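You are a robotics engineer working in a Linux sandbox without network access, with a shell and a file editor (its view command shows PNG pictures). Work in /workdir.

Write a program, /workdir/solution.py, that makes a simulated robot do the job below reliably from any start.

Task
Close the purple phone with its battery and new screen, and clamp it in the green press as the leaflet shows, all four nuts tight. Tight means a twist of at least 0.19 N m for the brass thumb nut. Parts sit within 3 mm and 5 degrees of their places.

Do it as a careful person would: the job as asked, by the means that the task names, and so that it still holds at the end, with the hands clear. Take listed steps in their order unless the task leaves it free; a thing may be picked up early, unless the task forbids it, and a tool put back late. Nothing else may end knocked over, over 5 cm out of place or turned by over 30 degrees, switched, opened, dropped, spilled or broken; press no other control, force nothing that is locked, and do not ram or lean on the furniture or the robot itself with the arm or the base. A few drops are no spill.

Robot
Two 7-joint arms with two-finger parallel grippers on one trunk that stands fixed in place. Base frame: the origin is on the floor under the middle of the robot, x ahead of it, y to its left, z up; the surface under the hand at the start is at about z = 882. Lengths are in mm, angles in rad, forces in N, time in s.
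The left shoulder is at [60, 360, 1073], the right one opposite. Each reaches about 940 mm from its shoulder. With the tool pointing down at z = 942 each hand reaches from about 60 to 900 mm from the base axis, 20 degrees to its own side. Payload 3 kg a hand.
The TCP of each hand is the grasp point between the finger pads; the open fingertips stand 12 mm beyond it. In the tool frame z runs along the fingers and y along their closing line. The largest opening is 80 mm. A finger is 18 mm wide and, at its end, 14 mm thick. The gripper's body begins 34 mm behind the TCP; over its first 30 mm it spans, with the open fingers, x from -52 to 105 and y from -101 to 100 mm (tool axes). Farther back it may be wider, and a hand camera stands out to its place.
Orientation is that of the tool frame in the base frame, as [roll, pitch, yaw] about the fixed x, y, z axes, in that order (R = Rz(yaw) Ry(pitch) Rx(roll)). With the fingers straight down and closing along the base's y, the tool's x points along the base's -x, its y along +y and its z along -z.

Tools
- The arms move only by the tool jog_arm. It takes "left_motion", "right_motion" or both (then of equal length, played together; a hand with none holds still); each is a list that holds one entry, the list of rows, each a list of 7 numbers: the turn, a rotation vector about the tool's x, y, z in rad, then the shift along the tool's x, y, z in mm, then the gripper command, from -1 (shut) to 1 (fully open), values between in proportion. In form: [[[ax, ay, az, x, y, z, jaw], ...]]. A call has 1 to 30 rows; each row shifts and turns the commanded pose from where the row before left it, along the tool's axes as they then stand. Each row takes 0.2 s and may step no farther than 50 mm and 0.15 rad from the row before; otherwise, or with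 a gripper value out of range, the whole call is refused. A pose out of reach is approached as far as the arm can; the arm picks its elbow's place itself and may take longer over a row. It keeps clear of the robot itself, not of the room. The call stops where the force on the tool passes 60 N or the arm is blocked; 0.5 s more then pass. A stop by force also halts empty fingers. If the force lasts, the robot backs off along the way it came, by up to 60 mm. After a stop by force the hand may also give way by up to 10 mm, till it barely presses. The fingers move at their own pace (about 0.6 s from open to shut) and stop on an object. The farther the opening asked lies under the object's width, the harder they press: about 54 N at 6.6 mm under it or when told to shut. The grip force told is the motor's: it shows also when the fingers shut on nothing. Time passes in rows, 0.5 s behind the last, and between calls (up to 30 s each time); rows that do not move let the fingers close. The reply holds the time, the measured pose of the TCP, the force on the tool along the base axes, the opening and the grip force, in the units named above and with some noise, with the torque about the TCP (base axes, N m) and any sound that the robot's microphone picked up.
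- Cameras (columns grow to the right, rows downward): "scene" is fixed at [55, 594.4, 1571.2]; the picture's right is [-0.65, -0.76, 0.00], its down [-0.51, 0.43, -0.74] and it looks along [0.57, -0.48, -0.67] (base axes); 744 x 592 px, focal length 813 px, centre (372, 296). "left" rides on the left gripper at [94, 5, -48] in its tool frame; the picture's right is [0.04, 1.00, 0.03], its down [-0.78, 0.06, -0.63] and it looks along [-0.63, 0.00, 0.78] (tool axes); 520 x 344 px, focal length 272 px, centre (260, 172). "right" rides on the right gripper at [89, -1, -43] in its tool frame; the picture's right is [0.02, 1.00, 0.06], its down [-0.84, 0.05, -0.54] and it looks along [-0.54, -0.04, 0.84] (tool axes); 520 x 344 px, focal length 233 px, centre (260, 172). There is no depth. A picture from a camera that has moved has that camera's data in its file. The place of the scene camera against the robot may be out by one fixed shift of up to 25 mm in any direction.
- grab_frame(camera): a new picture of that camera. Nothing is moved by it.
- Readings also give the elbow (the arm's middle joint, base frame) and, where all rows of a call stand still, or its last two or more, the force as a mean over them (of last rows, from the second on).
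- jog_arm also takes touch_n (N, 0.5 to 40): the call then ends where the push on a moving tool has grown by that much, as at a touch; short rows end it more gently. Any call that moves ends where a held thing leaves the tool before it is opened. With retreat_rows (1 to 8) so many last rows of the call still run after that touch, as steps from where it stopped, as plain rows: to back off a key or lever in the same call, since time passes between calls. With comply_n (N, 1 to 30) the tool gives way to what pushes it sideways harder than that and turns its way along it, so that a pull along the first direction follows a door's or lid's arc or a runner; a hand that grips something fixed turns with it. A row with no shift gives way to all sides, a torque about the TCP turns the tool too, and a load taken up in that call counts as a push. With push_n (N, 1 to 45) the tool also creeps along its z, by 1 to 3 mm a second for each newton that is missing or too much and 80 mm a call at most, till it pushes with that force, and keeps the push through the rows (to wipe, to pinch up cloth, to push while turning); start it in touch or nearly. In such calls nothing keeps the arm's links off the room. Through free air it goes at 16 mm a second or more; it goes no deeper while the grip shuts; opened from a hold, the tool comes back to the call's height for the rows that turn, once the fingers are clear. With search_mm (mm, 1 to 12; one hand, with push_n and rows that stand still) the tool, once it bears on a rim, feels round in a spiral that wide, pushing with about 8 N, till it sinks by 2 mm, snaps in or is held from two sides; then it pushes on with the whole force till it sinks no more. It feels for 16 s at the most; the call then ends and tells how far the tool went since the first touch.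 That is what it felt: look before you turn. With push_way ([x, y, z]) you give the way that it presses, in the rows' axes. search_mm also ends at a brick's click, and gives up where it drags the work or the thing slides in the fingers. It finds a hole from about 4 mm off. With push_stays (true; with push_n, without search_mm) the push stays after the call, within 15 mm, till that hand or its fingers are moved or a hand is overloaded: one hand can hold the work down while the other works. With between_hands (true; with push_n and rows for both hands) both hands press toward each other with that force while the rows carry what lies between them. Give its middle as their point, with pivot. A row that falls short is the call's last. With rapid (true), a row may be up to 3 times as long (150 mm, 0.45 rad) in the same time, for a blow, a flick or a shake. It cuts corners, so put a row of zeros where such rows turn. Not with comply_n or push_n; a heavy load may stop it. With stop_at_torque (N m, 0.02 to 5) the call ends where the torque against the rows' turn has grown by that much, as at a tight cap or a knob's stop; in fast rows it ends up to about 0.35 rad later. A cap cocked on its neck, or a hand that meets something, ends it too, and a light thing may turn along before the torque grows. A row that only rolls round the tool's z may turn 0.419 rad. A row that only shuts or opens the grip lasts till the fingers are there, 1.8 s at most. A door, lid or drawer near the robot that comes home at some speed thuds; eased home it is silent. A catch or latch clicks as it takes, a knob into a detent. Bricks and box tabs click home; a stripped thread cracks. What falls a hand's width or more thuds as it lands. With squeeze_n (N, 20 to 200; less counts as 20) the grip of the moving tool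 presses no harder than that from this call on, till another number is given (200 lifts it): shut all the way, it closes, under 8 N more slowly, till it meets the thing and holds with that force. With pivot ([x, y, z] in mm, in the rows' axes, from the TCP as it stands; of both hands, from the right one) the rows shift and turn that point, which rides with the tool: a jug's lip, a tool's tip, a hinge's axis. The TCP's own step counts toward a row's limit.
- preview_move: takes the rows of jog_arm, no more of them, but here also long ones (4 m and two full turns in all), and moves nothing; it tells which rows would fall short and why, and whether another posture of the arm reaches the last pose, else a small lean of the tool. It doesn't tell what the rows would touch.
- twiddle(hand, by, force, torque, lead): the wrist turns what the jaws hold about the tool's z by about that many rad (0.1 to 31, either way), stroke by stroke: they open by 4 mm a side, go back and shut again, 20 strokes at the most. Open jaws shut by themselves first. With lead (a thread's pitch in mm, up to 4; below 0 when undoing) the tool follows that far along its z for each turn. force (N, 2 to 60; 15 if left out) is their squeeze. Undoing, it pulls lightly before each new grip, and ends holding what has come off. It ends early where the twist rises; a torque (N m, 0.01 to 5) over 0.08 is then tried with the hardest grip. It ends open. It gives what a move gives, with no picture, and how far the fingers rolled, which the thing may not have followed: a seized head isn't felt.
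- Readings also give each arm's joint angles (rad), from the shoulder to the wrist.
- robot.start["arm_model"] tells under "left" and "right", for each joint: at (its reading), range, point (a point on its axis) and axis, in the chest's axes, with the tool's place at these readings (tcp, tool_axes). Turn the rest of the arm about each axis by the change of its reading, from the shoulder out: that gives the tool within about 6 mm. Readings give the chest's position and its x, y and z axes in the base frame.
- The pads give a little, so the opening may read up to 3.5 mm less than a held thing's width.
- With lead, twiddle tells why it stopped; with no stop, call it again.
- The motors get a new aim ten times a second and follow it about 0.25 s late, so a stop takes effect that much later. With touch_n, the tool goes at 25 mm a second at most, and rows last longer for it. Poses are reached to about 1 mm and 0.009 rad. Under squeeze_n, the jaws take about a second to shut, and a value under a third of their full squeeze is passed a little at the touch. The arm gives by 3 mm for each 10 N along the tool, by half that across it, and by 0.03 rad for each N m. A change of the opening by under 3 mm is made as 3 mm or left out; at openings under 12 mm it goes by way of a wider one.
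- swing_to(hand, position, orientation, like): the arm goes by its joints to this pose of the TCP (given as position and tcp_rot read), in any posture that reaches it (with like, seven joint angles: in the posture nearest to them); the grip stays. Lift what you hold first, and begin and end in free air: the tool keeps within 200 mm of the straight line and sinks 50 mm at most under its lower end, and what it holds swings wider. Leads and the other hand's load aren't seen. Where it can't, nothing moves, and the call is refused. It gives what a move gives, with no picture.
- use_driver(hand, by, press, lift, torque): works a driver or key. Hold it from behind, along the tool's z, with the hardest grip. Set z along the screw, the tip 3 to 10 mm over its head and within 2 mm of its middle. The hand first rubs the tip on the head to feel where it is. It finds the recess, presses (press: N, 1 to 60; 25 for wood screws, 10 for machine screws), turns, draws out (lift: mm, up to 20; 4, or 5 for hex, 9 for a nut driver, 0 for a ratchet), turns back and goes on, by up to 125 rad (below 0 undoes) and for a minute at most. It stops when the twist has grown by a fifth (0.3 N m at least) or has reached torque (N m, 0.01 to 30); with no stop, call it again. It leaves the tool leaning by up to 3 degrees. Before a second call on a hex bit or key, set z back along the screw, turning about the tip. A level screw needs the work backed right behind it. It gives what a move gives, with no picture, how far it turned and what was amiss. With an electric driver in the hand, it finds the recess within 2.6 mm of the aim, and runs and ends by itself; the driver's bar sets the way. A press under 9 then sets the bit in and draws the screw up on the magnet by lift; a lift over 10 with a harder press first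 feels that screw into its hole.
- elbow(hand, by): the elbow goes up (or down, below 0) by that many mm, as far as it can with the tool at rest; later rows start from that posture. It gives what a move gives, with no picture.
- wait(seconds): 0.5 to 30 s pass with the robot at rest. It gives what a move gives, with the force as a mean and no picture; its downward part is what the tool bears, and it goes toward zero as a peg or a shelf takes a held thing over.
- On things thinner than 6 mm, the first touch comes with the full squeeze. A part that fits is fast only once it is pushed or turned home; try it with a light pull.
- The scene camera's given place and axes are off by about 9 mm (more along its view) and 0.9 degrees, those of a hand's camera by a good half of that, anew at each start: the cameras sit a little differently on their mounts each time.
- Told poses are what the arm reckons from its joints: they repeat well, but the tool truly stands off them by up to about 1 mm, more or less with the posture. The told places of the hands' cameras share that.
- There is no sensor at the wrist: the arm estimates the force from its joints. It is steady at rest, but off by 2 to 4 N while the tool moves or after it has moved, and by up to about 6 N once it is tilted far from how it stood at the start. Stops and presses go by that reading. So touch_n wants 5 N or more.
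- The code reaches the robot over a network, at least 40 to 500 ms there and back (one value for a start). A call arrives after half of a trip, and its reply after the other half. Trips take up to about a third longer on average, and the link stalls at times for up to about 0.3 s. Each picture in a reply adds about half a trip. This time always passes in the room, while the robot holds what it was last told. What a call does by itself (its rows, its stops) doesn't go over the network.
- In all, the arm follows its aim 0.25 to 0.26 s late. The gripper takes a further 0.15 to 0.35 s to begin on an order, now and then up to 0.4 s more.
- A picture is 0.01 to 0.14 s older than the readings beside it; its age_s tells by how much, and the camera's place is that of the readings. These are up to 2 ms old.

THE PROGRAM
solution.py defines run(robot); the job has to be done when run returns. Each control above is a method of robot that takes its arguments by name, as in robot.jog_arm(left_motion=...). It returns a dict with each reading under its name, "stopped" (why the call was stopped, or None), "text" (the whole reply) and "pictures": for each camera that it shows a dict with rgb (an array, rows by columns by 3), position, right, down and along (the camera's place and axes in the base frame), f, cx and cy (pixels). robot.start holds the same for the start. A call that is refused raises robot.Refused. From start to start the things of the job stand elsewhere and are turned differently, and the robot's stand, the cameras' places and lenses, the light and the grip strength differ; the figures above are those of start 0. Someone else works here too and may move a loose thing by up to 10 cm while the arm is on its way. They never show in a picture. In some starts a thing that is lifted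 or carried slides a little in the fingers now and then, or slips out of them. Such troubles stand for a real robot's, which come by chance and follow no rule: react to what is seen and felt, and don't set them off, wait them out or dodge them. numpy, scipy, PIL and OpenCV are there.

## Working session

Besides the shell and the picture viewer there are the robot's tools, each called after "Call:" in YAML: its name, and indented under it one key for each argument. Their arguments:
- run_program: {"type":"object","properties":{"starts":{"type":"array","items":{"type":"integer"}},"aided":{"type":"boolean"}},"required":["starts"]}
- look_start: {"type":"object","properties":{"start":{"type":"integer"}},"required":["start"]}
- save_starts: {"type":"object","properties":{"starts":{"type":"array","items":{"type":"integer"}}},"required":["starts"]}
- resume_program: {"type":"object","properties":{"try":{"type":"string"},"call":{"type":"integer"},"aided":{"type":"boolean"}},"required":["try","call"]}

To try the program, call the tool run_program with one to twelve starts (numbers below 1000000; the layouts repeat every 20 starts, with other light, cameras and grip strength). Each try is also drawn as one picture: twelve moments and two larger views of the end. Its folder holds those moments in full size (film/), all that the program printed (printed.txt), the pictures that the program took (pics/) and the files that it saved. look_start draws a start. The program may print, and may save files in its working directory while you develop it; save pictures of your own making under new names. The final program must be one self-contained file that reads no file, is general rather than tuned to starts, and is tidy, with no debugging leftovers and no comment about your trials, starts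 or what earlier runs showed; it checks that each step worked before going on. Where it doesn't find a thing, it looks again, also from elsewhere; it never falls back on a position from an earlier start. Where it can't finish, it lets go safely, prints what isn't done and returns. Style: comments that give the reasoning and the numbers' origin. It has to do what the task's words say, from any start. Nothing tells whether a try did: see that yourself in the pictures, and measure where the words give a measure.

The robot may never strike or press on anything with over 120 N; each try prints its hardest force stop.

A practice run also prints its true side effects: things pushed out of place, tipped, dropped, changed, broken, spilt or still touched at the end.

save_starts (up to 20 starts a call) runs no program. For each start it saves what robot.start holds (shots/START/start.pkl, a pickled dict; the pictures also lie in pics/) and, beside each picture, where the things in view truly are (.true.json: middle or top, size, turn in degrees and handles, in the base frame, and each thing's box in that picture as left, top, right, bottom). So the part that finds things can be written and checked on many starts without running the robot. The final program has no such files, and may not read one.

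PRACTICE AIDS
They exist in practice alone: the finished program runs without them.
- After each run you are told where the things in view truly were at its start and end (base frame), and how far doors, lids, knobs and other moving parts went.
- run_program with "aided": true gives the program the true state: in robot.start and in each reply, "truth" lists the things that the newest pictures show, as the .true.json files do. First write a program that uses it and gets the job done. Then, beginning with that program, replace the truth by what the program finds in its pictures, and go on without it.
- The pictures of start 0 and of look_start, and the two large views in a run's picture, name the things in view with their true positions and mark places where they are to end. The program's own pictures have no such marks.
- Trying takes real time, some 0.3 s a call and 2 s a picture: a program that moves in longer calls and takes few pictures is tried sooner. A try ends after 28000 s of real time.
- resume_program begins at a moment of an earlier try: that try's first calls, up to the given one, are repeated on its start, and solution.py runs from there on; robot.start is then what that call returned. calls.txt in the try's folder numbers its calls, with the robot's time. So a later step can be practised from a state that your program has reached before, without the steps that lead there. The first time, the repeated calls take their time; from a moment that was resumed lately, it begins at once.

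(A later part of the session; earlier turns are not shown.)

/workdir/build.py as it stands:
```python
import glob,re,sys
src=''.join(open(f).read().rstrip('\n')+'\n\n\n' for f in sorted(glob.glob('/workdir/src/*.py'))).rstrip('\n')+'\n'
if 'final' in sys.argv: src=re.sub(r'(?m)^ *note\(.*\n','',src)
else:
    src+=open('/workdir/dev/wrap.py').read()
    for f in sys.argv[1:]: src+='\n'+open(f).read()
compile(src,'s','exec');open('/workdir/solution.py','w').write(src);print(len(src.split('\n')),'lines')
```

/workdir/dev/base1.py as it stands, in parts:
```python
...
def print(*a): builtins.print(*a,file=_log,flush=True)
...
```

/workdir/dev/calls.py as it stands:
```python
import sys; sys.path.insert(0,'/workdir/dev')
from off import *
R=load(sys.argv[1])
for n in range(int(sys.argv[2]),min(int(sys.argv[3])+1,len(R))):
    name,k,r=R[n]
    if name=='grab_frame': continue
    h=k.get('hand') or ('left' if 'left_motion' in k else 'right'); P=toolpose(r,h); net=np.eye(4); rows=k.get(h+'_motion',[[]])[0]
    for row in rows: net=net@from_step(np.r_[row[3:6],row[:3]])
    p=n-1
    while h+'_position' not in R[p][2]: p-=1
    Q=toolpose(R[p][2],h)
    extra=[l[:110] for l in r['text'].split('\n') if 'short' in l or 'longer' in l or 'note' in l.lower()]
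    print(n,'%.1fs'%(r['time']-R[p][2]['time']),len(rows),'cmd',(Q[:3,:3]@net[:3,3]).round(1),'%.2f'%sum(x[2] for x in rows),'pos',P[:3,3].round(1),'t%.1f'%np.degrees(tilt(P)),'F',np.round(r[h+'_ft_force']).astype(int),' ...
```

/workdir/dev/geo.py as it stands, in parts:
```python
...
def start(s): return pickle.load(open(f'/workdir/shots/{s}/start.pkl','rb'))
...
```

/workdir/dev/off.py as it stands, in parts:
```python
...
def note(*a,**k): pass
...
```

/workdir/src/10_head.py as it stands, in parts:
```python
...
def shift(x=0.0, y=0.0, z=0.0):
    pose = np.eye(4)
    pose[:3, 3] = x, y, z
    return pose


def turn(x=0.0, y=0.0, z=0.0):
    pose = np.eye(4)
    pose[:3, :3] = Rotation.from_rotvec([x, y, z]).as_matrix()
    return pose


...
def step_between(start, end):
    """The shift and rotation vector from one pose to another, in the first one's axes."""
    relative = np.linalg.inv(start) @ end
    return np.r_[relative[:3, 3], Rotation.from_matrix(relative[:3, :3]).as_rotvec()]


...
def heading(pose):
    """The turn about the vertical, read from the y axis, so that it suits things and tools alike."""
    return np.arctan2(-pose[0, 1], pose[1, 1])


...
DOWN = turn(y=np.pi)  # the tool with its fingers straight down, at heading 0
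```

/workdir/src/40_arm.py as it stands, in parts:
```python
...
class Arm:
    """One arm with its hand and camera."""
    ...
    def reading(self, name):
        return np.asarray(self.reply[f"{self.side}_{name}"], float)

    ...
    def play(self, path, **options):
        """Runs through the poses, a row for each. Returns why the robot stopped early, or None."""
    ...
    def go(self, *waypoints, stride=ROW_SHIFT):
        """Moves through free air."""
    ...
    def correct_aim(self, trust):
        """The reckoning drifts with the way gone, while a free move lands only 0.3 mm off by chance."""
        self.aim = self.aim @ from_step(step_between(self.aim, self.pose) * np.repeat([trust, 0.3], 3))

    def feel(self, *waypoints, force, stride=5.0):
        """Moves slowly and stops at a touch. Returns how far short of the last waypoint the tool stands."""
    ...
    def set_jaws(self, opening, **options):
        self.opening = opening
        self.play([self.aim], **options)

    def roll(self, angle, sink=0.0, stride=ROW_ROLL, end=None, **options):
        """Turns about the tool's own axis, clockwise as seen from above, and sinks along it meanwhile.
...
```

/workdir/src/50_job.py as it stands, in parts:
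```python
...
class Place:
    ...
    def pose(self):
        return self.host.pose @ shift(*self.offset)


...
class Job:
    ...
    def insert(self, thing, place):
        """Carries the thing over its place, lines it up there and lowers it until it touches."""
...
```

```bash
cd /workdir && cat > dev/t26.py <<'E'
import sys; sys.path.insert(0,'/workdir/dev')
import glob,pickle,numpy as np,functools
from scipy.spatial.transform import Rotation
@functools.cache
def load(d):
    f=open(glob.glob('/workdir/runs/'+d)[0]+'/rec.pkl','rb');R=[]
    while 1:
        try:R.append(pickle.load(f))
        except EOFError:return R
for a in sys.argv[1:]:
    run,n=a.split(':');R=load(run.replace('_','_start'));n=int(n);print(a)
    for m in (n-2,n,n+1,n+2,n+3):
        name,k,r=R[m]
        if name!='jog_arm': continue
        h='left' if 'left_motion' in k else 'right';p=np.array(r[h+'_position'])
        t=min((t for t in r['truth'] if t['name'].endswith('nut')),key=lambda t:np.linalg.norm(p-t['centre']))
        print('  ',m,p,np.round(r[h+'_ft_force']),r[h+'_gripper_width'],'nut',t['centre'],t['yaw'],t['tilt'],'STOP' if r['stopped'] else '')
E
python dev/t26.py 019_130:300 019_134:295 019_126:232 019_132:258 019_132:312 019_130:272 019_132:320 019_132:328 019_126:260 019_134:303
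```

```text
019_130:300
   298 [440.6 167.4 958.9] [-2. -1. -2.] 26.2 nut [440.0, 166.0, 946.0] 60.0 0 
   300 [441.  167.6 954.5] [-2. -0. -0.] 24.6 nut [441.0, 167.0, 941.0] 45.0 5 STOP
   301 [440.9 167.3 954.5] [-2. -1.  6.] 24.6 nut [440.0, 167.0, 941.0] 117.0 6 
   302 [440.7 167.2 955.9] [-0. -1.  0.] 24.6 nut [440.0, 167.0, 943.0] 116.0 6 
   303 [440.9 167.3 954.7] [ 1. -1.  2.] 24.6 nut [440.0, 167.0, 941.0] 117.0 6 
019_134:295
   293 [364.7 133.  949.5] [ 0.  0. -1.] 24.2 nut [365.0, 133.0, 941.0] -57.0 0 
   295 [365.1 132.4 944.3] [-0. -1.  6.] 25.0 nut [367.0, 136.0, 936.0] -42.0 4 
   296 [364.9 132.6 943.5] [-2.  1.  6.] 25.0 nut [363.0, 135.0, 936.0] 28.0 2 
   297 [364.2 132.3 945.2] [-1. -3.  0.] 25.0 nut [362.0, 135.0, 938.0] 28.0 2 
   298 [364.2 132.3 943.4] [ 0. -1.  2.] 25.0 nut [362.0, 135.0, 936.0] 28.0 2 
019_126:232
   230 [440.6  29.3 949.9] [1. 1. 2.] 24.6 nut [440.0, 28.0, 942.0] -148.0 0 
   232 [441.3  29.3 944.3] [-1.  3.  7.] 24.6 nut [441.0, 29.0, 936.0] -147.0 6 
   233 [440.1  29.1 944. ] [-4.  2. 10.] 24.6 nut [441.0, 28.0, 936.0] -74.0 5 
   234 [441.3  29.4 945.7] [-2. -0.  2.] 24.6 nut [442.0, 29.0, 938.0] -74.0 5 
   235 [440.7  28.7 943.4] [-2.  1.  3.] 24.9 nut [441.0, 28.0, 935.0] -73.0 0 
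019_132:258
   256 [345.5 126.4 947.7] [-0. -2. -2.] 25.6 nut [346.0, 126.0, 940.0] -159.0 0 
   258 [345.5 125.8 942.8] [-1. -2.  5.] 24.3 nut [350.0, 132.0, 935.0] -144.0 11 
   259 [345.  125.7 943.2] [-4.  1. 10.] 24.3 nut [341.0, 131.0, 935.0] -72.0 10 
   260 [344.4 126.7 944.9] [ 0. -1. -3.] 24.3 nut [341.0, 132.0, 937.0] -72.0 10 
   261 [344.4 126.4 942.9] [-0. -1. -1.] 24.3 nut [341.0, 132.0, 935.0] -72.0 10 
019_132:312
   310 [493.6 182.1 948.4] [-1. -0. -0.] 24.3 nut [494.0, 181.0, 940.0] 7.0 0 
   312 [494.5 183.5 944.2] [-1.  2. -0.] 24.3 nut [495.0, 183.0, 935.0] 6.0 7 STOP
   313 [493.6 182.7 943.8] [-2.  1.  3.] 24.3 nut [495.0, 183.0, 935.0] 78.0 6 
   314 [493.7 181.7 945.6] [-1. -2. -2.] 24.3 nut [495.0, 182.0, 937.0] 78.0 6 
   315 [493.6 181.8 943. ] [-2. -2. -1.] 24.3 nut [495.0, 181.0, 934.0] 80.0 0 
019_130:272
   270 [302.8  82.5 953.5] [ 2. -1.  1.] 26.6 nut [302.0, 81.0, 946.0] 93.0 0 
   272 [302.   81.2 949.6] [-1. -1.  8.] 26.2 nut [303.0, 82.0, 942.0] 97.0 19 
   273 [303.   81.3 948.2] [ 0. -2.  6.] 26.6 nut [302.0, 82.0, 941.0] 168.0 9 
   274 [302.1  82.7 949.8] [ 0. -2. -3.] 26.6 nut [301.0, 84.0, 943.0] 168.0 9 
   275 [302.5  82.6 948.6] [-0. -3. -0.] 26.6 nut [301.0, 83.0, 942.0] 168.0 8 
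019_132:320
   318 [493.8 182.6 947.1] [-0.  0. -1.] 24.3 nut [494.0, 181.0, 938.0] 7.0 0 
   320 [495.  182.4 944.9] [0. 2. 7.] 25.1 nut [495.0, 181.0, 935.0] 9.0 12 
   321 [494.3 182.9 944.5] [-3.  3. 10.] 25.1 nut [497.0, 182.0, 934.0] 86.0 12 
   322 [492.9 182.8 945.9] [-2.  2. -1.] 24.3 nut [495.0, 182.0, 934.0] 84.0 0 
   323 [492.9 182.8 945.9] [-4.  4.  5.] 24.3 nut [495.0, 182.0, 934.0] 84.0 0 
019_132:328
   326 [493.6 182.7 948.6] [ 0. -1. -1.] 24.3 nut [494.0, 181.0, 936.0] 6.0 0 
   328 [494.8 183.6 946.3] [-0. -1.  1.] 24.1 nut [495.0, 182.0, 934.0] 7.0 1 
   329 [492.5 183.6 945.5] [-10.   2.   8.] 24.1 nut [495.0, 183.0, 933.0] 90.0 0 
   330 [492.5 183.6 945.5] [-7. -0. -1.] 24.1 nut [495.0, 183.0, 933.0] 90.0 0 
   331 [492.5 183.6 945.5] [-9.  1.  5.] 24.1 nut [495.0, 183.0, 933.0] 90.0 0 
019_126:260
   258 [302.8  20.2 948.9] [-1.  1.  0.] 25.7 nut [301.0, 19.0, 941.0] -125.0 0 
   260 [302.7  19.9 943.9] [-1.  0.  7.] 26.4 nut [306.0, 22.0, 937.0] -98.0 2 
   261 [302.   18.2 942.3] [-3. -3.  8.] 25.5 nut [301.0, 21.0, 935.0] -52.0 0 
   262 [301.8  18.6 942.3] [-0. -5. -3.] 25.5 nut [301.0, 21.0, 935.0] -52.0 0 
   263 [301.8  18.6 942.3] [-4. -4.  5.] 25.5 nut [301.0, 21.0, 935.0] -52.0 0 
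019_134:303
   301 [364.7 133.  949. ] [-0. -2.  0.] 24.6 nut [367.0, 136.0, 941.0] -44.0 2 
   303 [364.7 132.7 943.2] [-0. -0. -1.] 23.8 nut [367.0, 135.0, 937.0] -54.0 5 STOP
   304 [364.4 132.6 942.4] [ 1. -1.  0.] 23.8 nut [365.0, 133.0, 934.0] 20.0 0 
   305 [364.4 132.7 942.4] [ 1. -2. -6.] 23.8 nut [365.0, 133.0, 934.0] 20.0 0 
   306 [364.4 132.7 942.4] [-0. -1. -0.] 23.8 nut [365.0, 133.0, 934.0] 20.0 0 
```

```bash
cd /workdir && for r in 013_start103 013_start104 013_start111 013_start113; do echo == $r; sed 's/^\.//' runs/$r/log.txt | awk '$3=="gripped"||$3=="held"||$3=="down"||$3=="stroke"{l[$3]=$0} $3=="pull"&&$4>0.7{print l["gripped"];print l["held"];print l["down"];print l["stroke"];print}' | cut -c1-150 | head -10; done; for d in runs/00[3-9]* runs/01[0-2]*; do [ -f $d/log.txt ] && sed 's/^\.//' $d/log.txt | awk -v d=$(basename $d) '$3=="gripped"{g=$NF} $3=="pull"{s=s" "$4"("g")"} END{if(s)print d,s}'; done
```

```text
== 013_start103
203 345   gripped 26.70 26.88 19.20
208 351   held 0.88 [1.0 0.3 0.0 -0.2 6.6 -0.0] 26.70 TRUE 383 137 952 h-73 t5
209 354   down -0.33 [0.4 -0.4 0.4 2.6 3.6 0.3] [0.5 -0.4 4.0] 26.70
210 358   stroke 5.03 0.80 False <383.4 136.7 962.5 h133.3 t4.4> [-1.0 2.0 9.2] -3.24 26.70 TRUE 384 136 947 h-2 t4
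211 359   pull 1.20 [1.2 -0.7 0.3]
== 013_start104
267 427   gripped 24.40 26.04 18.10
273 438   held 0.91 [0.2 0.1 -0.0 0.1 -1.2 -0.0] 24.40 TRUE 453 97 937 h80 t1
274 441   down -0.26 [0.4 0.0 0.3 -1.5 0.6 -2.2] [-0.4 0.1 4.3] 24.40
275 443   stroke 5.03 0.34 True <452.7 96.2 944.5 h111.6 t0.2> [0.4 0.6 0.6] 1.11 24.20 TRUE 453 95 930 h-45 t0
276 444   pull 3.60 [-1.2 0.3 0.0]
== 013_start111
201 276   gripped 25.80 25.99 16.40
206 281   held 0.57 [2.1 0.2 -0.8 -0.3 -24.9 -0.0] 25.80 TRUE 362 113 941 h52 t6
207 283   down 0.59 [0.5 -0.8 -0.5 0.3 -3.6 1.4] [-1.1 1.4 4.8] 25.80
208 287   stroke 5.03 0.80 False <362.6 111.3 949.6 h129.0 t7.9> [-1.6 0.0 0.0] -3.37 25.60 TRUE 362 111 936 h118 t9
209 288   pull 1.30 [-1.7 0.2 -0.6]
249 368   gripped 25.80 25.99 16.70
254 373   held 0.44 [1.0 0.1 -0.3 -0.1 -44.2 -0.0] 25.80 TRUE 504 41 942 h156 t2
255 375   down -0.20 [0.2 0.1 0.2 2.8 -2.0 -3.3] [-0.7 1.1 3.0] 25.80
256 379   stroke 5.03 0.80 False <503.5 40.6 949.5 h132.6 t4.7> [-1.4 0.9 -1.2] -3.43 25.00 TRUE 511 33 931 h-120 t30
257 380   pull 2.10 [-1.1 0.4 -2.0]
== 013_start113
253 475   gripped 26.60 26.73 20.20
258 482   held 0.57 [2.4 -0.1 -0.3 0.1 -122.6 0.0] 26.40 TRUE 468 21 937 h12 t0
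259 484   down 0.23 [-0.2 -0.4 -0.3 0.5 -5.7 -1.7] [1.5 -0.7 3.3] 26.60
260 488   stroke 5.03 0.80 False <467.9 20.6 946.8 h127.9 t6.6> [-0.4 -1.0 5.1] -3.48 26.40 TRUE 468 19 931 h90 t8
261 490   pull 1.50 [0.8 0.1 -1.8]
306 590   gripped 26.40 26.73 19.60
311 597   held 0.71 [0.6 0.2 0.0 -0.1 5.5 0.0] 26.40 TRUE 328 23 938 h47 t1
312 600   down -0.43 [-0.1 -0.1 0.4 -2.1 4.0 -1.9] [0.3 -0.6 0.0] 26.60
313 604   stroke 5.04 0.80 False <327.9 21.9 945.6 h116.7 t1.5> [0.2 0.4 3.2] -3.35 24.90 TRUE 327 24 932 h140 t2
314 606   pull 1.60 [-0.6 0.0 -2.0]
012_start0  0.10(16.70) 0.00(16.40) 0.00(16.70) 0.00(16.50)
```

```bash
cd /workdir && python dev/calls.py 019_start130 250 258 j | cut -c1-150; cat > dev/x_thread.py <<'E'
def _run(robot):
    side = "left" if robot.start["left_position"][2] < robot.start["right_position"][2] else "right"
    arm = Arm(robot, side)
    def nut():
        p = arm.pose[:3, 3]
        t = min((t for t in arm.reply["truth"] if t["name"].endswith("nut")), key=lambda t: np.linalg.norm(p - t["centre"]))
        return "%s h%d t%d" % (np.round(np.subtract(t["centre"], p)), t["yaw"], t["tilt"])
    end = shift(*arm.pose[:3, 3]) @ turn(z=heading(arm.pose)) @ DOWN   # on the nut, after 0.8 turn
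    begin = end @ shift(z=-1.0) @ turn(z=-5.0)
    def off(squeeze):
        arm.set_jaws(35.0); arm.play([end] * 2); arm.correct_aim(0.7); arm.play([end] * 2)
        arm.set_jaws(0.0, squeeze_n=squeeze)
        arm.roll(-5.0, -2.0, 0.3)
        arm.play([shift(z=2) @ begin, shift(z=5) @ begin, shift(z=5) @ begin])
        note("off", nut(), arm.reading("ft_force"), arm.width, step_between(shift(z=5) @ begin, arm.pose)[:3])
        arm.correct_aim(0.5)
    def on(x, y):
        arm.go(shift(z=5) @ begin @ shift(x, y))
        short = arm.feel(shift(z=3) @ begin @ shift(x, y), shift(z=-2) @ begin @ shift(x, y), force=10, stride=2) - 2
        a = ("  down", short, step_between(begin, arm.pose)[:3], arm.reading("ft_force"), nut())
        arm.roll(5.0, 1.0, 0.3)
        b = (arm.reading("ft_force"), nut())
        seat = shift(z=arm.pose[2, 3] - arm.aim[2, 3]) @ arm.aim
        arm.play([shift(z=2.5) @ seat] * 2)
        rise = arm.pose[2, 3] - seat[2, 3]
        arm.play([seat])
        note(*a, "|", *b, "pull", rise, "XXX" * int(rise > .7))
        if rise > .7:
            arm.play([shift(z=5) @ seat] * 2); arm.roll(-5.0)
        return rise < .7
    for squeeze in (200, 40, 20):
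        for x, y in ((0, 0), (1, 0), (-1, 0), (0, 1), (0, -1), (1.7, 0), (-1.7, 0), (0, 1.7)):
            off(squeeze)
            note("TRY", squeeze, x, y)
            if not (on(x, y) or on(0, 0) or on(0, 0)):
                return
E
python build.py dev/x_thread.py
```

```text
251 1.5s 3 cmd [ -0.4   0.3 -29.3] -0.00 pos [441.7  85.3 955.7] t0.1 F [ 0 -1  1] Tz -0.22 w 24.6 [ 0.3 -0.1  0.3  2.5  0.   0.7  1.7]
253 2.0s 5 cmd [ 0.2 -0.1 -7.5] 0.00 pos [442.1  84.9 949.4] t0.1 F [ 0 -2  0] Tz -0.11 w 24.6 [ 0.3 -0.   0.3  2.5  0.   0.7  1.7]
254 4.0s 17 cmd [ 0. -0. -1.] 5.03 pos [441.7  84.7 948.6] t0.1 F [-2 -6 -1] Tz -0.07 w 24.6 [ 0.4 -0.   0.2  2.5  0.   0.7 -3.4]
255 1.0s 2 cmd [-0.   0.   2.7] 0.00 pos [441.7  84.7 948.6] t0.1 F [ 0 -7 -5] Tz -0.07 w 24.6 [ 0.4 -0.   0.2  2.5  0.   0.7 -3.4]
256 0.8s 1 cmd [ 0.  -0.  -2.5] 0.00 pos [441.7  84.7 948.6] t0.1 F [-2 -6 -1] Tz -0.08 w 24.6 [ 0.4 -0.   0.2  2.5  0.   0.7 -3.4]
257 1.3s 1 cmd [ 0. -0. -0.] 0.00 pos [442.   85.6 948.7] t0.1 F [-2 -3  0] Tz -0.06 w 34.6 [ 0.4 -0.   0.2  2.5  0.   0.7 -3.4]
258 1.0s 2 cmd [-0.   0.1 32.1] 0.00 pos [441.7  85.4 980.6] t0.1 F [ 2 -3 -2] Tz -0.08 w 34.6 [ 0.4 -0.1  0.2  2.4  0.   0.8 -3.4]
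1605 lines
```

Call:
resume_program:
  try: "019_start130"
  call: 257
  aided: true

```text
start 130: the program ran to its end; ended at 884 s after 278 calls; force stops 0; side effects: pr nut is still touched; picture: runs/020_start130/film.png
truly, at the start (base frame, mm): green screen press middle [371.0, 126.0, 905.0], turned 1.0 degrees; red press pad middle [402.0, -100.0, 891.0], turned 3.0 degrees; open purple phone middle [408.0, 250.0, 893.0], turned 6.0 degrees; pouch battery middle [585.0, -117.0, 891.0], turned -3.0 degrees; replacement screen middle [397.0, -8.0, 889.0], turned 3.0 degrees; red press pad middle [592.0, -202.0, 891.0], turned 3.0 degrees; pressure plate middle [554.0, -9.0, 905.0], turned 6.0 degrees; nylon spacer middle [623.0, 270.0, 885.0], turned 131.0 degrees; nylon spacer middle [518.0, 147.0, 885.0], turned -130.0 degrees; nylon spacer middle [612.0, 172.0, 885.0], turned -9.0 degrees; nylon spacer middle [515.0, 213.0, 885.0], turned 11.0 degrees; brass thumb nut middle [559.0, 203.0, 888.0], turned 59.0 degrees; brass thumb nut middle [567.0, 257.0, 888.0], turned 45.0 degrees; brass thumb nut middle [528.0, 78.0, 888.0], turned -61.0 degrees; brass thumb nut middle [619.0, 115.0, 888.0], turned -8.0 degrees; press parts mat middle [581.0, 18.0, 882.0], turned -87.0 degrees
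truly, at the end (base frame, mm): green screen press middle [371.0, 125.0, 905.0], turned 1.0 degrees; open purple phone middle [371.0, 125.0, 900.0], turned 1.0 degrees; pressure plate middle [370.0, 126.0, 928.0], turned 1.0 degrees; nylon spacer middle [440.0, 168.0, 923.0], turned 129.0 degrees; nylon spacer middle [301.0, 166.0, 923.0], turned 11.0 degrees; nylon spacer middle [302.0, 83.0, 923.0], turned -8.0 degrees; nylon spacer middle [441.0, 86.0, 923.0], turned 14.0 degrees; brass thumb nut middle [441.0, 85.0, 940.0], turned -160.0 degrees; brass thumb nut middle [567.0, 257.0, 888.0], turned 45.0 degrees; brass thumb nut middle [300.0, 165.0, 940.0], turned 51.0 degrees; brass thumb nut middle [619.0, 115.0, 888.0], turned -8.0 degrees; screen mat middle [400.0, -53.0, 882.0], turned -87.0 degrees; press parts mat middle [581.0, 18.0, 882.0], turned -87.0 degrees; phone mat middle [408.0, 250.0, 883.0], turned -84.0 degrees; bath lid middle [553.0, -434.0, 991.0], turned to -0.0 degrees (shut 0.0, open 105.0); corroded circuit board middle [363.0, -191.0, 878.0], turned 90.0 degrees
truly, parts that move: bath lid turns from 0 (shut) to 105 (open) degrees: -0 at the start, -0 to -0 on the way, -0 at the end
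```

```bash
cd /workdir && grep -v "  go \|STOP" runs/020_start130/log.txt | cut -d' ' -f3- | awk '$1=="off"{o=$0} $1=="TRY"{printf "%s %s %s", $2,$3,$4} $1=="down"{print}' | cut -c1-175;  grep " off " runs/020_start130/log.txt | head -4
```

```text
200 0 0  down -0.20 [0.2 -0.3 0.2] [1.4 -4.1 -3.6] [-0. -1. -9.] h126 t0 | [0.4 -3.4 -2.1] [ 0. -1. -9.] h-160 t0 pull 0.00 
200 1 0  down 1.10 [1.4 -0.5 -1.1] [4.5 -3.7 -0.7] [ -1.  -1. -10.] h126 t0 | [-1.5 -4.4 1.9] [  1.  -1. -10.] h-160 t0 pull 0.00 
200 -1 0  down 1.20 [-0.9 -0.5 -1.2] [1.9 -3.1 -1.6] [ -1.  -1. -10.] h126 t0 | [-1.7 -1.6 0.5] [ -0.  -1. -10.] h-160 t0 pull 0.00 
200 0 1  down 1.10 [0.2 -0.6 -1.1] [4.2 -2.0 -1.8] [ -0.  -1. -10.] h126 t0 | [1.9 -4.7 0.5] [ -0.  -1. -10.] h-160 t0 pull 0.40 
200 0 -1  down 0.60 [-0.2 -0.5 -0.6] [-7.7 1.4 -4.5] [-0. -0. -9.] h127 t0 | [-7.8 -0.3 -0.3] [ 0. -0. -9.] h-160 t0 pull 0.10 
200 1.70 0  down 0.80 [1.7 -0.4 -0.8] [2.2 -3.1 -1.8] [ -0.  -1. -10.] h127 t0 | [-0.6 0.0 1.5] [ -0.  -1. -10.] h-160 t0 pull 0.00 
200 -1.70 0  down 1.60 [-2.5 -0.5 -1.6] [3.7 -1.5 -1.5] [ -1.  -0. -10.] h127 t0 | [3.2 -2.5 1.5] [ -1.  -0. -10.] h-160 t0 pull 0.30 
200 0 1.70  down 0.70 [-0.2 -0.3 -0.7] [6.7 -6.6 -8.2] [ -0.  -1. -10.] h126 t0 | [2.7 -1.1 -3.6] [ -0.  -0. -10.] h-160 t0 pull 1.40 XXX
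  down 1.20 [-0.3 -0.1 -1.2] [-2.1 1.4 -0.3] [ -0.  -1. -10.] h127 t0 | [1.5 -0.6 0.1] [ -0.  -1. -10.] h-160 t0 pull 0.10 
40 0 0  down 0.70 [-0.4 -0.1 -0.7] [3.6 -5.0 -1.5] [ -0.  -1. -10.] h127 t0 | [-0.5 0.1 -0.2] [  0.  -1. -10.] h-160 t0 pull 0.10 
40 1 0  down 0.80 [1.4 -0.0 -0.8] [0.1 -1.4 -4.4] [ -0.  -1. -10.] h126 t0 | [-1.4 -6.6 -3.1] [  0.  -1. -10.] h-160 t0 pull 0.20 
40 -1 0  down 1.10 [-0.8 -0.2 -1.1] [-4.2 0.2 -4.8] [ -1.  -0. -10.] h126 t0 | [-4.9 0.1 -4.5] [ -0.  -0. -10.] h-160 t0 pull 0.30 
40 0 1  down 1.40 [-0.4 -0.2 -1.4] [4.5 -3.1 -3.3] [ -0.  -1. -10.] h127 t0 | [6.9 -3.1 -0.9] [  0.  -1. -10.] h-160 t0 pull 0.30 
40 0 -1  down 0.50 [-0.1 0.1 -0.5] [-5.0 0.1 -8.0] [ 0. -1. -9.] h126 t0 | [-7.1 1.2 -4.6] [-0. -0. -9.] h-160 t0 pull 0.10 
40 1.70 0  down 0.70 [1.9 -0.2 -0.7] [-3.5 1.4 -2.9] [ -0.  -1. -10.] h127 t0 | [-5.5 0.3 -3.5] [ -0.  -1. -10.] h-160 t0 pull 0.40 
40 -1.70 0  down 0.90 [-1.9 -0.2 -0.9] [-0.9 -3.2 -0.8] [ -1.  -1. -10.] h127 t0 | [2.3 -1.3 -1.9] [ -1.  -1. -10.] h-160 t0 pull 0.00 
40 0 1.70  down 1.10 [-0.2 0.0 -1.1] [3.0 -1.4 -5.9] [ -0.  -1. -10.] h127 t0 | [3.4 -0.3 -1.0] [ -0.  -0. -10.] h-160 t0 pull 0.60 
20 0 0  down 0.80 [-0.2 0.1 -0.8] [0.3 -3.9 -0.2] [ -1.  -1. -10.] h127 t0 | [0.7 -0.3 0.7] [ -0.  -1. -10.] h-160 t0 pull 0.00 
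20 1 0  down 1.00 [1.1 -0.2 -1.0] [-3.7 0.0 -5.7] [ -1.  -1. -10.] h126 t0 | [-4.3 0.4 1.0] [  0.  -1. -10.] h-160 t0 pull 0.00 
20 -1 0  down 1.20 [-1.4 -0.2 -1.2] [0.2 -2.6 -4.8] [ -1.  -1. -10.] h127 t0 | [-0.4 -3.6 0.0] [ -0.  -1. -10.] h-160 t0 pull 0.00 
20 0 1  down 0.70 [0.4 -0.1 -0.7] [4.4 -3.8 -6.0] [ -1.  -0. -10.] h127 t0 | [4.4 -2.6 -2.8] [ -1.  -0. -10.] h-161 t0 pull 0.40 
20 0 -1  down 0.60 [0.1 -0.1 -0.6] [-7.7 0.4 -5.1] [-1. -0. -9.] h127 t0 | [-6.7 1.1 -0.4] [ -1.  -1. -10.] h-160 t0 pull 0.00 
20 1.70 0  down 1.00 [1.8 -0.3 -1.0] [-3.2 -0.1 -4.4] [ -0.  -1. -10.] h127 t0 | [-4.7 1.0 -3.3] [ -0.  -1. -10.] h-160 t0 pull 0.40 
20 -1.70 0  down 1.30 [-2.0 -0.1 -1.3] [-1.1 -1.5 -2.2] [ -1.  -1. -10.] h127 t0 | [-3.8 -1.4 3.6] [  0.  -1. -10.] h-160 t0 pull 0.00 
20 0 1.70  down 1.10 [-0.4 -0.1 -1.1] [5.0 -1.6 -2.0] [ -0.  -1. -10.] h126 t0 | [7.5 -5.0 -2.6] [ -0.  -0. -10.] h-160 t0 pull 1.10 XXX
  down 2.00 [0.1 0.3 -2.0] [-5.9 1.2 -2.0] [ -1.  -1. -11.] h126 t0 | [-6.8 1.6 1.1] [ -1.  -1. -11.] h-160 t0 pull 0.30 
6 406 off [-1. -2. -8.] h126 t0 [4.4 -7.0 -10.8] 24.30 [-0.2 -0.6 5.3]
17 424 off [ -1.  -2. -10.] h126 t0 [7.0 -6.9 -8.7] 24.30 [-0.4 -0.5 3.9]
28 443 off [ -0.  -1. -10.] h126 t0 [6.1 -5.6 -12.0] 24.30 [0.1 -0.5 3.7]
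39 461 off [ -1.  -1. -10.] h126 t0 [0.6 -3.3 -11.3] 24.30 [-0.7 -0.6 4.0]
```

```bash
cd /workdir && python - <<'E'
s=open('dev/x_thread.py').read()
s=s.replace("""        arm.roll(-5.0, -2.0, 0.3)
""","""        arm.roll(-5.0, -1.0)
        arm.set_jaws(35.0); arm.roll(4.71, 0.94); arm.correct_aim(0.5); arm.set_jaws(0.0, squeeze_n=squeeze)
        arm.roll(-4.71, -2.4)
""")
open('dev/x_thread.py','w').write(s)
E
python build.py dev/x_thread.py
```

```text
1607 lines
```

Call:
resume_program:
  try: "019_start130"
  call: 257
  aided: true

```text
start 130: the program ran to its end; ended at 1075 s after 374 calls; force stops 1, the hardest at 60 N; side effects: pr nut is still touched; picture: runs/021_start130/film.png
truly, at the start (base frame, mm): green screen press middle [371.0, 126.0, 905.0], turned 1.0 degrees; red press pad middle [402.0, -100.0, 891.0], turned 3.0 degrees; open purple phone middle [408.0, 250.0, 893.0], turned 6.0 degrees; pouch battery middle [585.0, -117.0, 891.0], turned -3.0 degrees; replacement screen middle [397.0, -8.0, 889.0], turned 3.0 degrees; red press pad middle [592.0, -202.0, 891.0], turned 3.0 degrees; pressure plate middle [554.0, -9.0, 905.0], turned 6.0 degrees; nylon spacer middle [623.0, 270.0, 885.0], turned 131.0 degrees; nylon spacer middle [518.0, 147.0, 885.0], turned -130.0 degrees; nylon spacer middle [612.0, 172.0, 885.0], turned -9.0 degrees; nylon spacer middle [515.0, 213.0, 885.0], turned 11.0 degrees; brass thumb nut middle [559.0, 203.0, 888.0], turned 59.0 degrees; brass thumb nut middle [567.0, 257.0, 888.0], turned 45.0 degrees; brass thumb nut middle [528.0, 78.0, 888.0], turned -61.0 degrees; brass thumb nut middle [619.0, 115.0, 888.0], turned -8.0 degrees; press parts mat middle [581.0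, 18.0, 882.0], turned -87.0 degrees
truly, at the end (base frame, mm): green screen press middle [370.0, 124.0, 905.0], turned 2.0 degrees; pressure plate middle [371.0, 124.0, 928.0], turned 2.0 degrees; nylon spacer middle [439.0, 168.0, 923.0], turned 137.0 degrees; nylon spacer middle [442.0, 85.0, 923.0], turned 15.0 degrees; brass thumb nut middle [442.0, 85.0, 940.0], turned 19.0 degrees; brass thumb nut middle [567.0, 257.0, 888.0], turned 45.0 degrees; brass thumb nut middle [619.0, 115.0, 888.0], turned -8.0 degrees; screen mat middle [400.0, -53.0, 882.0], turned -87.0 degrees; press parts mat middle [581.0, 18.0, 882.0], turned -87.0 degrees; phone mat middle [408.0, 250.0, 883.0], turned -84.0 degrees; bath lid middle [553.0, -434.0, 991.0], turned to -0.0 degrees (shut 0.0, open 105.0); corroded circuit board middle [363.0, -191.0, 878.0], turned 90.0 degrees; bath run key middle [461.0, -500.0, 928.0], slid to -0.0 (shut 0.0, open 2.0); screen press leaflet middle [759.0, 77.0, 1004.0], turned -87.0 degrees; ultrasonic cleaning bath middle [528.0, -435.0, 931.0], turned -87.0 degrees; corroded circuit board middle [368.0, -284.0, 878.0], turned 100.0 degrees
truly, parts that move: bath lid turns from 0 (shut) to 105 (open) degrees: -0 at the start, -0 to -0 on the way, -0 at the end; bath run key slides from 0 (shut) to 2 (open) mm: -0 at the start, -0 to -0 on the way, -0 at the end
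```

```bash
cd /workdir && grep -v "  go \|STOP" runs/021_start130/log.txt | cut -d' ' -f3- | awk '$1=="off"{o=$0} $1=="TRY"{printf "%s %s %s", $2,$3,$4} $1=="down"{print}' | cut -c1-175;  grep " off " runs/021_start130/log.txt | head -4; grep "SOUND\|limit" runs/021_start130/log.txt | head
```

```text
200 0 0  down -1.20 [0.1 -0.2 1.2] [-0.6 -0.8 1.7] [-1. -1. -8.] h36 t0 | [-4.3 -2.4 0.7] [-0. -2. -8.] h110 t0 pull 0.00 
200 1 0  down -1.50 [0.9 0.1 1.5] [1.2 -1.7 1.0] [-0. -1. -7.] h-54 t0 | [2.1 -1.0 2.9] [-0. -1. -7.] h19 t0 pull 0.00 
200 -1 0  down -0.70 [-0.7 -0.2 0.7] [-0.8 -3.4 0.6] [-0. -1. -8.] h-144 t0 | [-3.8 -1.3 4.0] [ 0. -1. -8.] h-70 t0 pull 0.00 
200 0 1  down -0.80 [0.2 0.5 0.8] [-0.8 -0.7 -1.5] [-0. -1. -8.] h126 t0 | [1.8 -6.1 -1.4] [-0. -1. -8.] h-160 t0 pull 0.10 
200 0 -1  down -0.40 [0.3 0.2 0.4] [-0.2 0.8 -4.7] [-1. -0. -8.] h36 t0 | [-4.2 -1.2 -1.0] [-1. -1. -8.] h110 t0 pull 0.00 
200 1.70 0  down -0.70 [1.3 0.2 0.7] [0.0 -1.6 -0.6] [-0. -1. -8.] h-54 t0 | [3.6 0.2 -0.8] [-1. -1. -8.] h20 t0 pull 0.00 
200 -1.70 0  down -0.70 [-0.5 -0.3 0.7] [-2.3 -2.3 0.3] [-0. -1. -8.] h-145 t0 | [-3.0 -5.6 1.3] [-0. -1. -8.] h-71 t0 pull 0.00 
200 0 1.70  down -1.00 [-0.4 0.3 1.0] [4.6 -3.5 -5.3] [-1. -1. -8.] h127 t0 | [5.3 -3.8 -4.0] [-0. -1. -8.] h-160 t0 pull 0.10 
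40 0 0  down -0.80 [0.3 0.1 0.8] [-0.7 -2.9 -1.9] [ 0. -0. -8.] h36 t0 | [-0.5 -3.0 1.0] [-1. -0. -8.] h110 t0 pull 0.00 
40 1 0  down -1.20 [1.5 -0.4 1.2] [0.5 -2.6 0.8] [ 0. -0. -8.] h-53 t0 | [0.7 -2.5 2.6] [-1. -0. -8.] h20 t0 pull 0.00 
40 -1 0  down -0.80 [-0.7 -0.4 0.8] [-0.9 -1.7 2.7] [-1. -1. -8.] h-143 t0 | [-0.9 -4.3 1.7] [ 0. -1. -8.] h-70 t0 pull 0.00 
40 0 1  down -1.10 [0.1 0.1 1.1] [0.3 0.5 -1.1] [ 0. -1. -8.] h128 t0 | [4.2 -4.8 0.9] [-0. -1. -8.] h-159 t0 pull 0.00 
40 0 -1  down -0.50 [-0.0 -0.2 0.5] [-4.2 -0.9 5.6] [-0. -0. -8.] h37 t0 | [-3.3 0.1 7.8] [-0. -1. -8.] h111 t0 pull 0.00 
40 1.70 0  down 0.10 [1.7 -0.6 -0.1] [1.9 -3.0 1.6] [-1. -1. -8.] h-53 t9 | [-3.5 -2.4 8.2] [-0. -1. -8.] h21 t8 pull 0.30 
40 -1.70 0  down 1.40 [-1.6 -0.6 -1.4] [-0.1 -0.2 4.7] [  1.   2. -10.] h29 t0 | [5.4 -3.2 5.9] [ -2.   1. -10.] h110 t0 pull 0.00 
40 0 1.70  down -0.90 [0.4 -0.6 0.9] [2.5 -4.6 -4.0] [-0. -1. -8.] h-52 t0 | [5.2 -7.3 -0.4] [-0. -0. -9.] h21 t1 pull 3.30 XXX
  down -0.90 [0.0 -0.6 0.9] [0.7 -3.0 -1.8] [-0. -0. -8.] h-53 t0 | [3.3 -3.2 -1.5] [-0. -0. -8.] h21 t0 pull 0.00 
20 0 0  down -0.30 [0.1 -0.4 0.3] [-1.4 -0.4 -1.3] [-0. -1. -8.] h-144 t0 | [-2.0 -6.1 -2.1] [ 0. -2. -8.] h-71 t0 pull 0.00 
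20 1 0  down 0.70 [0.3 -0.2 -0.7] [1.9 -2.7 -2.3] [-1. -1. -8.] h127 t5 | [0.8 -0.9 -0.8] [-1. -1. -8.] h-160 t0 pull 2.40 XXX
  down -1.00 [0.1 -0.4 1.0] [0.8 -3.4 4.2] [-0. -1. -8.] h127 t0 | [-0.2 -4.0 5.1] [ 0. -1. -8.] h-160 t0 pull 0.10 
20 -1 0  down -1.60 [-0.8 -0.8 1.6] [1.0 -1.1 -1.5] [-1. -1. -7.] h36 t0 | [0.4 -6.0 1.2] [ 0. -1. -8.] h109 t0 pull 0.00 
20 0 1  down -1.20 [-0.3 0.2 1.2] [4.1 -5.4 0.2] [-1. -1. -8.] h-53 t0 | [-1.9 -2.6 3.5] [-0. -1. -8.] h20 t0 pull 0.00 
20 0 -1  down 0.30 [-0.1 -0.3 -0.3] [0.0 -2.4 -0.8] [-0. -0. -9.] h-144 t0 | [0.1 -0.5 3.1] [-0. -0. -9.] h-70 t0 pull 0.10 
20 1.70 0  down -0.60 [0.9 -0.8 0.6] [3.1 -2.5 2.9] [-1. -1. -8.] h127 t0 | [1.3 0.2 3.6] [-1. -1. -8.] h-160 t0 pull 0.00 
20 -1.70 0  down 0.40 [-1.9 -0.6 -0.4] [-2.7 -1.7 2.9] [-0.  0. -9.] h36 t4 | [0.4 -2.9 3.4] [-0. -0. -9.] h110 t0 pull 0.00 
20 0 1.70  down -0.90 [-0.5 -0.1 0.9] [3.5 -3.0 -3.5] [-0. -1. -8.] h-57 t0 | [6.5 -4.4 -4.1] [-0. -0. -8.] h19 t0 pull 0.00 
10 413 off [-1. -2. -7.] h36 t1 [-0.7 -1.7 -2.4] 24.30 [0.1 0.0 0.4]
25 440 off [-1. -1. -8.] h-54 t0 [1.5 -3.1 -0.9] 24.30 [-0.2 -0.1 0.2]
40 465 off [-1. -1. -9.] h-144 t0 [0.1 -1.1 -4.4] 24.30 [-0.1 0.2 0.1]
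55 491 off [-0. -1. -8.] h127 t0 [-0.7 -1.2 -2.9] 24.30 [-0.3 -0.4 0.4]
353 1036   STOP stopped in row 12 (left hand): the force on the tool passed its limit at 60 N (the readings are from after the stop); the commanded pose is now the me
```

```bash
cd /workdir && python dev/calls.py 019_start130 245 248 | cut -c1-120 && python - <<'E'
s=open('dev/x_thread.py').read()
a=s.index("    for squeeze in")
s=s[:a]+'''    for k, (x, y) in enumerate([(0, 0), (1, 0), (-1, 0), (0, 1), (1.7, 0), (-1.7, 0), (2.5, 0)] * 2):
        off(200)
        spot = shift(528, 100, 896.6) @ turn(z=heading(begin)) @ DOWN
        arm.go(shift(z=25) @ begin, shift(z=80) @ spot, shift(z=6) @ spot, stride=30)
        short = arm.feel(shift(z=-3) @ spot, force=7, stride=2)
        arm.set_jaws(35.0)
        phase = (8, 12, 15, 19, 23)[k % 5]
        arm.play([shift(z=0.5) @ arm.aim @ turn(z=np.radians(phase))] * 2)
        was = nut()
        arm.set_jaws(0.0, squeeze_n=200)
        w, now = arm.width, nut()
        arm.go(shift(z=80) @ spot, shift(z=25) @ begin, stride=30)
        note("TRY", phase, x, y, was, w, now, arm.width, nut())
        if not (on(x, y) or on(0, 0) or on(0, 0)):
            return
'''
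open('dev/x_thread2.py','w').write(s)
E
python build.py dev/x_thread2.py
```

```text
246 2.7s 9 cmd [ -1.   -0.2 -36. ] -0.00 pos [560.  203.3 897.3] t0.3 F [-1 -3 -1] Tz 0.05 w 34.2 
247 1.8s 1 cmd [0. 0. 0.] 0.00 pos [559.9 203.3 897.3] t0.3 F [ 0 -4 -1] Tz 0.05 w 24.6 
248 1.2s 3 cmd [-0.  -0.1 10. ] 0.00 pos [560.6 203.2 907.3] t0.3 F [-1 -2 -3] Tz -0.04 w 24.6 
1616 lines
```

Call:
resume_program:
  try: "019_start130"
  call: 257
  aided: true

```text
start 130: the program ran to its end; ended at 896 s after 294 calls; force stops 0; side effects: pr nut is still touched; picture: runs/022_start130/film.png
truly, at the start (base frame, mm): green screen press middle [371.0, 126.0, 905.0], turned 1.0 degrees; red press pad middle [402.0, -100.0, 891.0], turned 3.0 degrees; open purple phone middle [408.0, 250.0, 893.0], turned 6.0 degrees; pouch battery middle [585.0, -117.0, 891.0], turned -3.0 degrees; replacement screen middle [397.0, -8.0, 889.0], turned 3.0 degrees; red press pad middle [592.0, -202.0, 891.0], turned 3.0 degrees; pressure plate middle [554.0, -9.0, 905.0], turned 6.0 degrees; nylon spacer middle [623.0, 270.0, 885.0], turned 131.0 degrees; nylon spacer middle [518.0, 147.0, 885.0], turned -130.0 degrees; nylon spacer middle [612.0, 172.0, 885.0], turned -9.0 degrees; nylon spacer middle [515.0, 213.0, 885.0], turned 11.0 degrees; brass thumb nut middle [559.0, 203.0, 888.0], turned 59.0 degrees; brass thumb nut middle [567.0, 257.0, 888.0], turned 45.0 degrees; brass thumb nut middle [528.0, 78.0, 888.0], turned -61.0 degrees; brass thumb nut middle [619.0, 115.0, 888.0], turned -8.0 degrees; press parts mat middle [581.0, 18.0, 882.0], turned -87.0 degrees
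truly, at the end (base frame, mm): green screen press middle [372.0, 124.0, 905.0], turned 0.0 degrees; pressure plate middle [371.0, 125.0, 928.0], turned 1.0 degrees; nylon spacer middle [442.0, 167.0, 923.0], turned 131.0 degrees; nylon spacer middle [442.0, 84.0, 923.0], turned 18.0 degrees; brass thumb nut middle [441.0, 83.0, 940.0], turned -133.0 degrees; brass thumb nut middle [567.0, 257.0, 888.0], turned 45.0 degrees; brass thumb nut middle [619.0, 115.0, 888.0], turned -8.0 degrees; screen mat middle [400.0, -53.0, 882.0], turned -87.0 degrees; press parts mat middle [581.0, 18.0, 882.0], turned -87.0 degrees; phone mat middle [408.0, 250.0, 883.0], turned -84.0 degrees; bath lid middle [553.0, -434.0, 991.0], turned to -0.0 degrees (shut 0.0, open 105.0); corroded circuit board middle [363.0, -191.0, 878.0], turned 90.0 degrees; bath run key middle [461.0, -500.0, 928.0], slid to -0.0 (shut 0.0, open 2.0); screen press leaflet middle [759.0, 77.0, 1004.0], turned -87.0 degrees; ultrasonic cleaning bath middle [528.0, -435.0, 931.0], turned -87.0 degrees; corroded circuit board middle [368.0, -284.0, 878.0], turned 100.0 degrees
truly, parts that move: bath lid turns from 0 (shut) to 105 (open) degrees: -0 at the start, -0 to -0 on the way, -0 at the end; bath run key slides from 0 (shut) to 2 (open) mm: -0 at the start, -0 to -0 on the way, -0 at the end
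```

```bash
cd /workdir && grep  "TRY\|down\|limit\|CRASH" runs/022_start130/log.txt | cut -d' ' -f3- | sed 's/\. / /g; s/\.]/]/g; s/  */ /g' | cut -c1-175
```

```text
TRY 8 0 0 [ -1 -1 -13] h36 t0 25.00 [ -1 -2 -13] h36 t0 25.00 [ -1 -2 -13] h44 t0
 down 3.70 [-0.1 -0.1 -3.7] [1.0 -1.9 0.1] [ -1 -2 -12] h44 t0 | [-6.2 -4.5 1.3] [ -0 -1 -12] h118 t0 pull 0.00 
TRY 12 1 0 [ -0 -1 -13] h-46 t0 25.60 [ -0 -1 -13] h-46 t0 25.60 [ -1 -1 -13] h-34 t0
 down 3.90 [1.2 -0.3 -3.9] [-0.9 -1.5 -0.3] [ -1 -0 -13] h-35 t0 | [0.7 -4.2 0.3] [ -0 -1 -13] h40 t0 pull 0.00 
TRY 15 -1 0 [ -0 -1 -13] h-124 t0 25.30 [ -0 -1 -13] h-124 t0 25.30 [ -1 -0 -13] h-109 t0
 down 4.50 [-0.7 -0.0 -4.5] [1.8 -1.7 0.7] [ -0 -1 -13] h-96 t0 | [-4.1 -3.5 2.9] [ 0 -1 -13] h-22 t0 pull 0.00 
TRY 19 0 1 [ -0 -0 -13] h173 t0 25.60 [ -0 -0 -13] h173 t0 25.60 [ -1 -0 -12] h-168 t0
 down 4.20 [-0.4 -0.0 -4.2] [1.0 -3.4 3.9] [ -0 -1 -13] h-166 t0 | [3.6 -2.6 1.4] [ -0 -1 -13] h-93 t0 pull 0.00 
TRY 23 1.70 0 [ -0 -1 -13] h105 t0 24.00 [ -0 -1 -13] h104 t0 24.00 [ -0 -2 -13] h127 t0
 down 4.50 [-0.2 -0.5 -4.5] [0.2 2.5 2.3] [ -0 -0 -13] h126 t0 | [0.1 3.0 2.6] [ -0 -1 -13] h-160 t0 pull 0.00 
TRY 8 -1.70 0 [ -1 -0 -13] h38 t0 25.00 [ -1 -0 -13] h38 t0 25.00 [ -1 -1 -12] h46 t0
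 down 5.10 [-1.1 -0.5 -5.1] [-0.4 -5.0 -1.1] [ -1 -1 -14] h42 t0 | [-4.7 -1.8 3.5] [ 0 -1 -14] h115 t0 pull 0.00 
TRY 12 2.50 0 [ -1 -1 -13] h-49 t0 25.60 [ -1 -1 -13] h-49 t0 25.60 [ -1 -1 -13] h-37 t0
 down 3.70 [2.0 -0.7 -3.7] [1.6 -3.0 -0.7] [ -1 -0 -12] h-37 t0 | [0.3 0.0 -1.8] [ -0 -1 -13] h37 t0 pull 0.10 
TRY 15 0 0 [ -0 -2 -13] h-128 t0 25.60 [ -1 -1 -13] h-127 t1 25.60 [ -2 -2 -12] h-112 t1
 down 4.60 [-0.6 -0.6 -4.6] [-1.2 -1.1 0.5] [ -1 -2 -13] h-112 t0 | [-0.2 -3.0 1.9] [ -0 -1 -14] h-39 t0 pull 0.10 
TRY 19 1 0 [ -1 -2 -13] h159 t0 24.60 [ -1 -0 -13] h159 t0 24.60 [ -0 -1 -13] h177 t0
 down 5.30 [0.7 -0.6 -5.3] [0.4 -3.0 2.0] [ -0 0 -14] h171 t0 | [4.9 -2.9 1.6] [ -1 0 -14] h-115 t0 pull 0.00 
TRY 23 -1 0 [ -0 -1 -13] h81 t0 25.60 [ -1 -1 -13] h81 t0 25.60 [ -0 -1 -13] h104 t0
 down 4.60 [-1.2 -0.4 -4.6] [0.2 -1.9 0.2] [ -1 -1 -13] h106 t0 | [1.8 -2.4 2.1] [ -0 -1 -13] h179 t0 pull 0.00 
TRY 8 0 1 [ 1 -1 -13] h16 t0 25.30 [ 0 0 -13] h17 t0 25.30 [ 0 -0 -13] h25 t0
 down 5.30 [-0.2 -0.6 -5.3] [2.5 -3.1 0.7] [ -1 -0 -14] h33 t0 | [7.1 -3.6 -0.3] [ -1 -1 -14] h107 t0 pull 0.10 
TRY 12 1.70 0 [ -0 -1 -13] h-54 t0 25.30 [ -1 -1 -13] h-55 t1 25.30 [ -1 -2 -13] h-43 t1
 down 3.70 [0.9 -0.9 -3.7] [0.0 1.9 1.9] [ -1 -1 -12] h-44 t0 | [0.2 -3.1 2.8] [ -1 -1 -12] h30 t0 pull 0.00 
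TRY 15 -1.70 0 [ 0 -2 -13] h-141 t0 25.60 [ -1 -0 -13] h-141 t0 25.60 [ -0 -0 -13] h-127 t0
 down 4.40 [-0.8 -1.1 -4.4] [3.9 -6.8 -0.2] [ -0 -1 -13] h-127 t0 | [-0.2 -8.4 1.5] [ -0 -1 -13] h-54 t0 pull 0.10 
TRY 19 2.50 0 [ -0 0 -13] h134 t0 25.60 [ 1 0 -13] h134 t1 25.60 [ 1 0 -13] h153 t0
 down 3.50 [2.3 -0.7 -3.5] [-2.0 -1.6 1.8] [ 1 1 -12] h153 t0 | [7.5 -3.3 -3.0] [ -1 0 -13] h-133 t0 pull 0.00 
```

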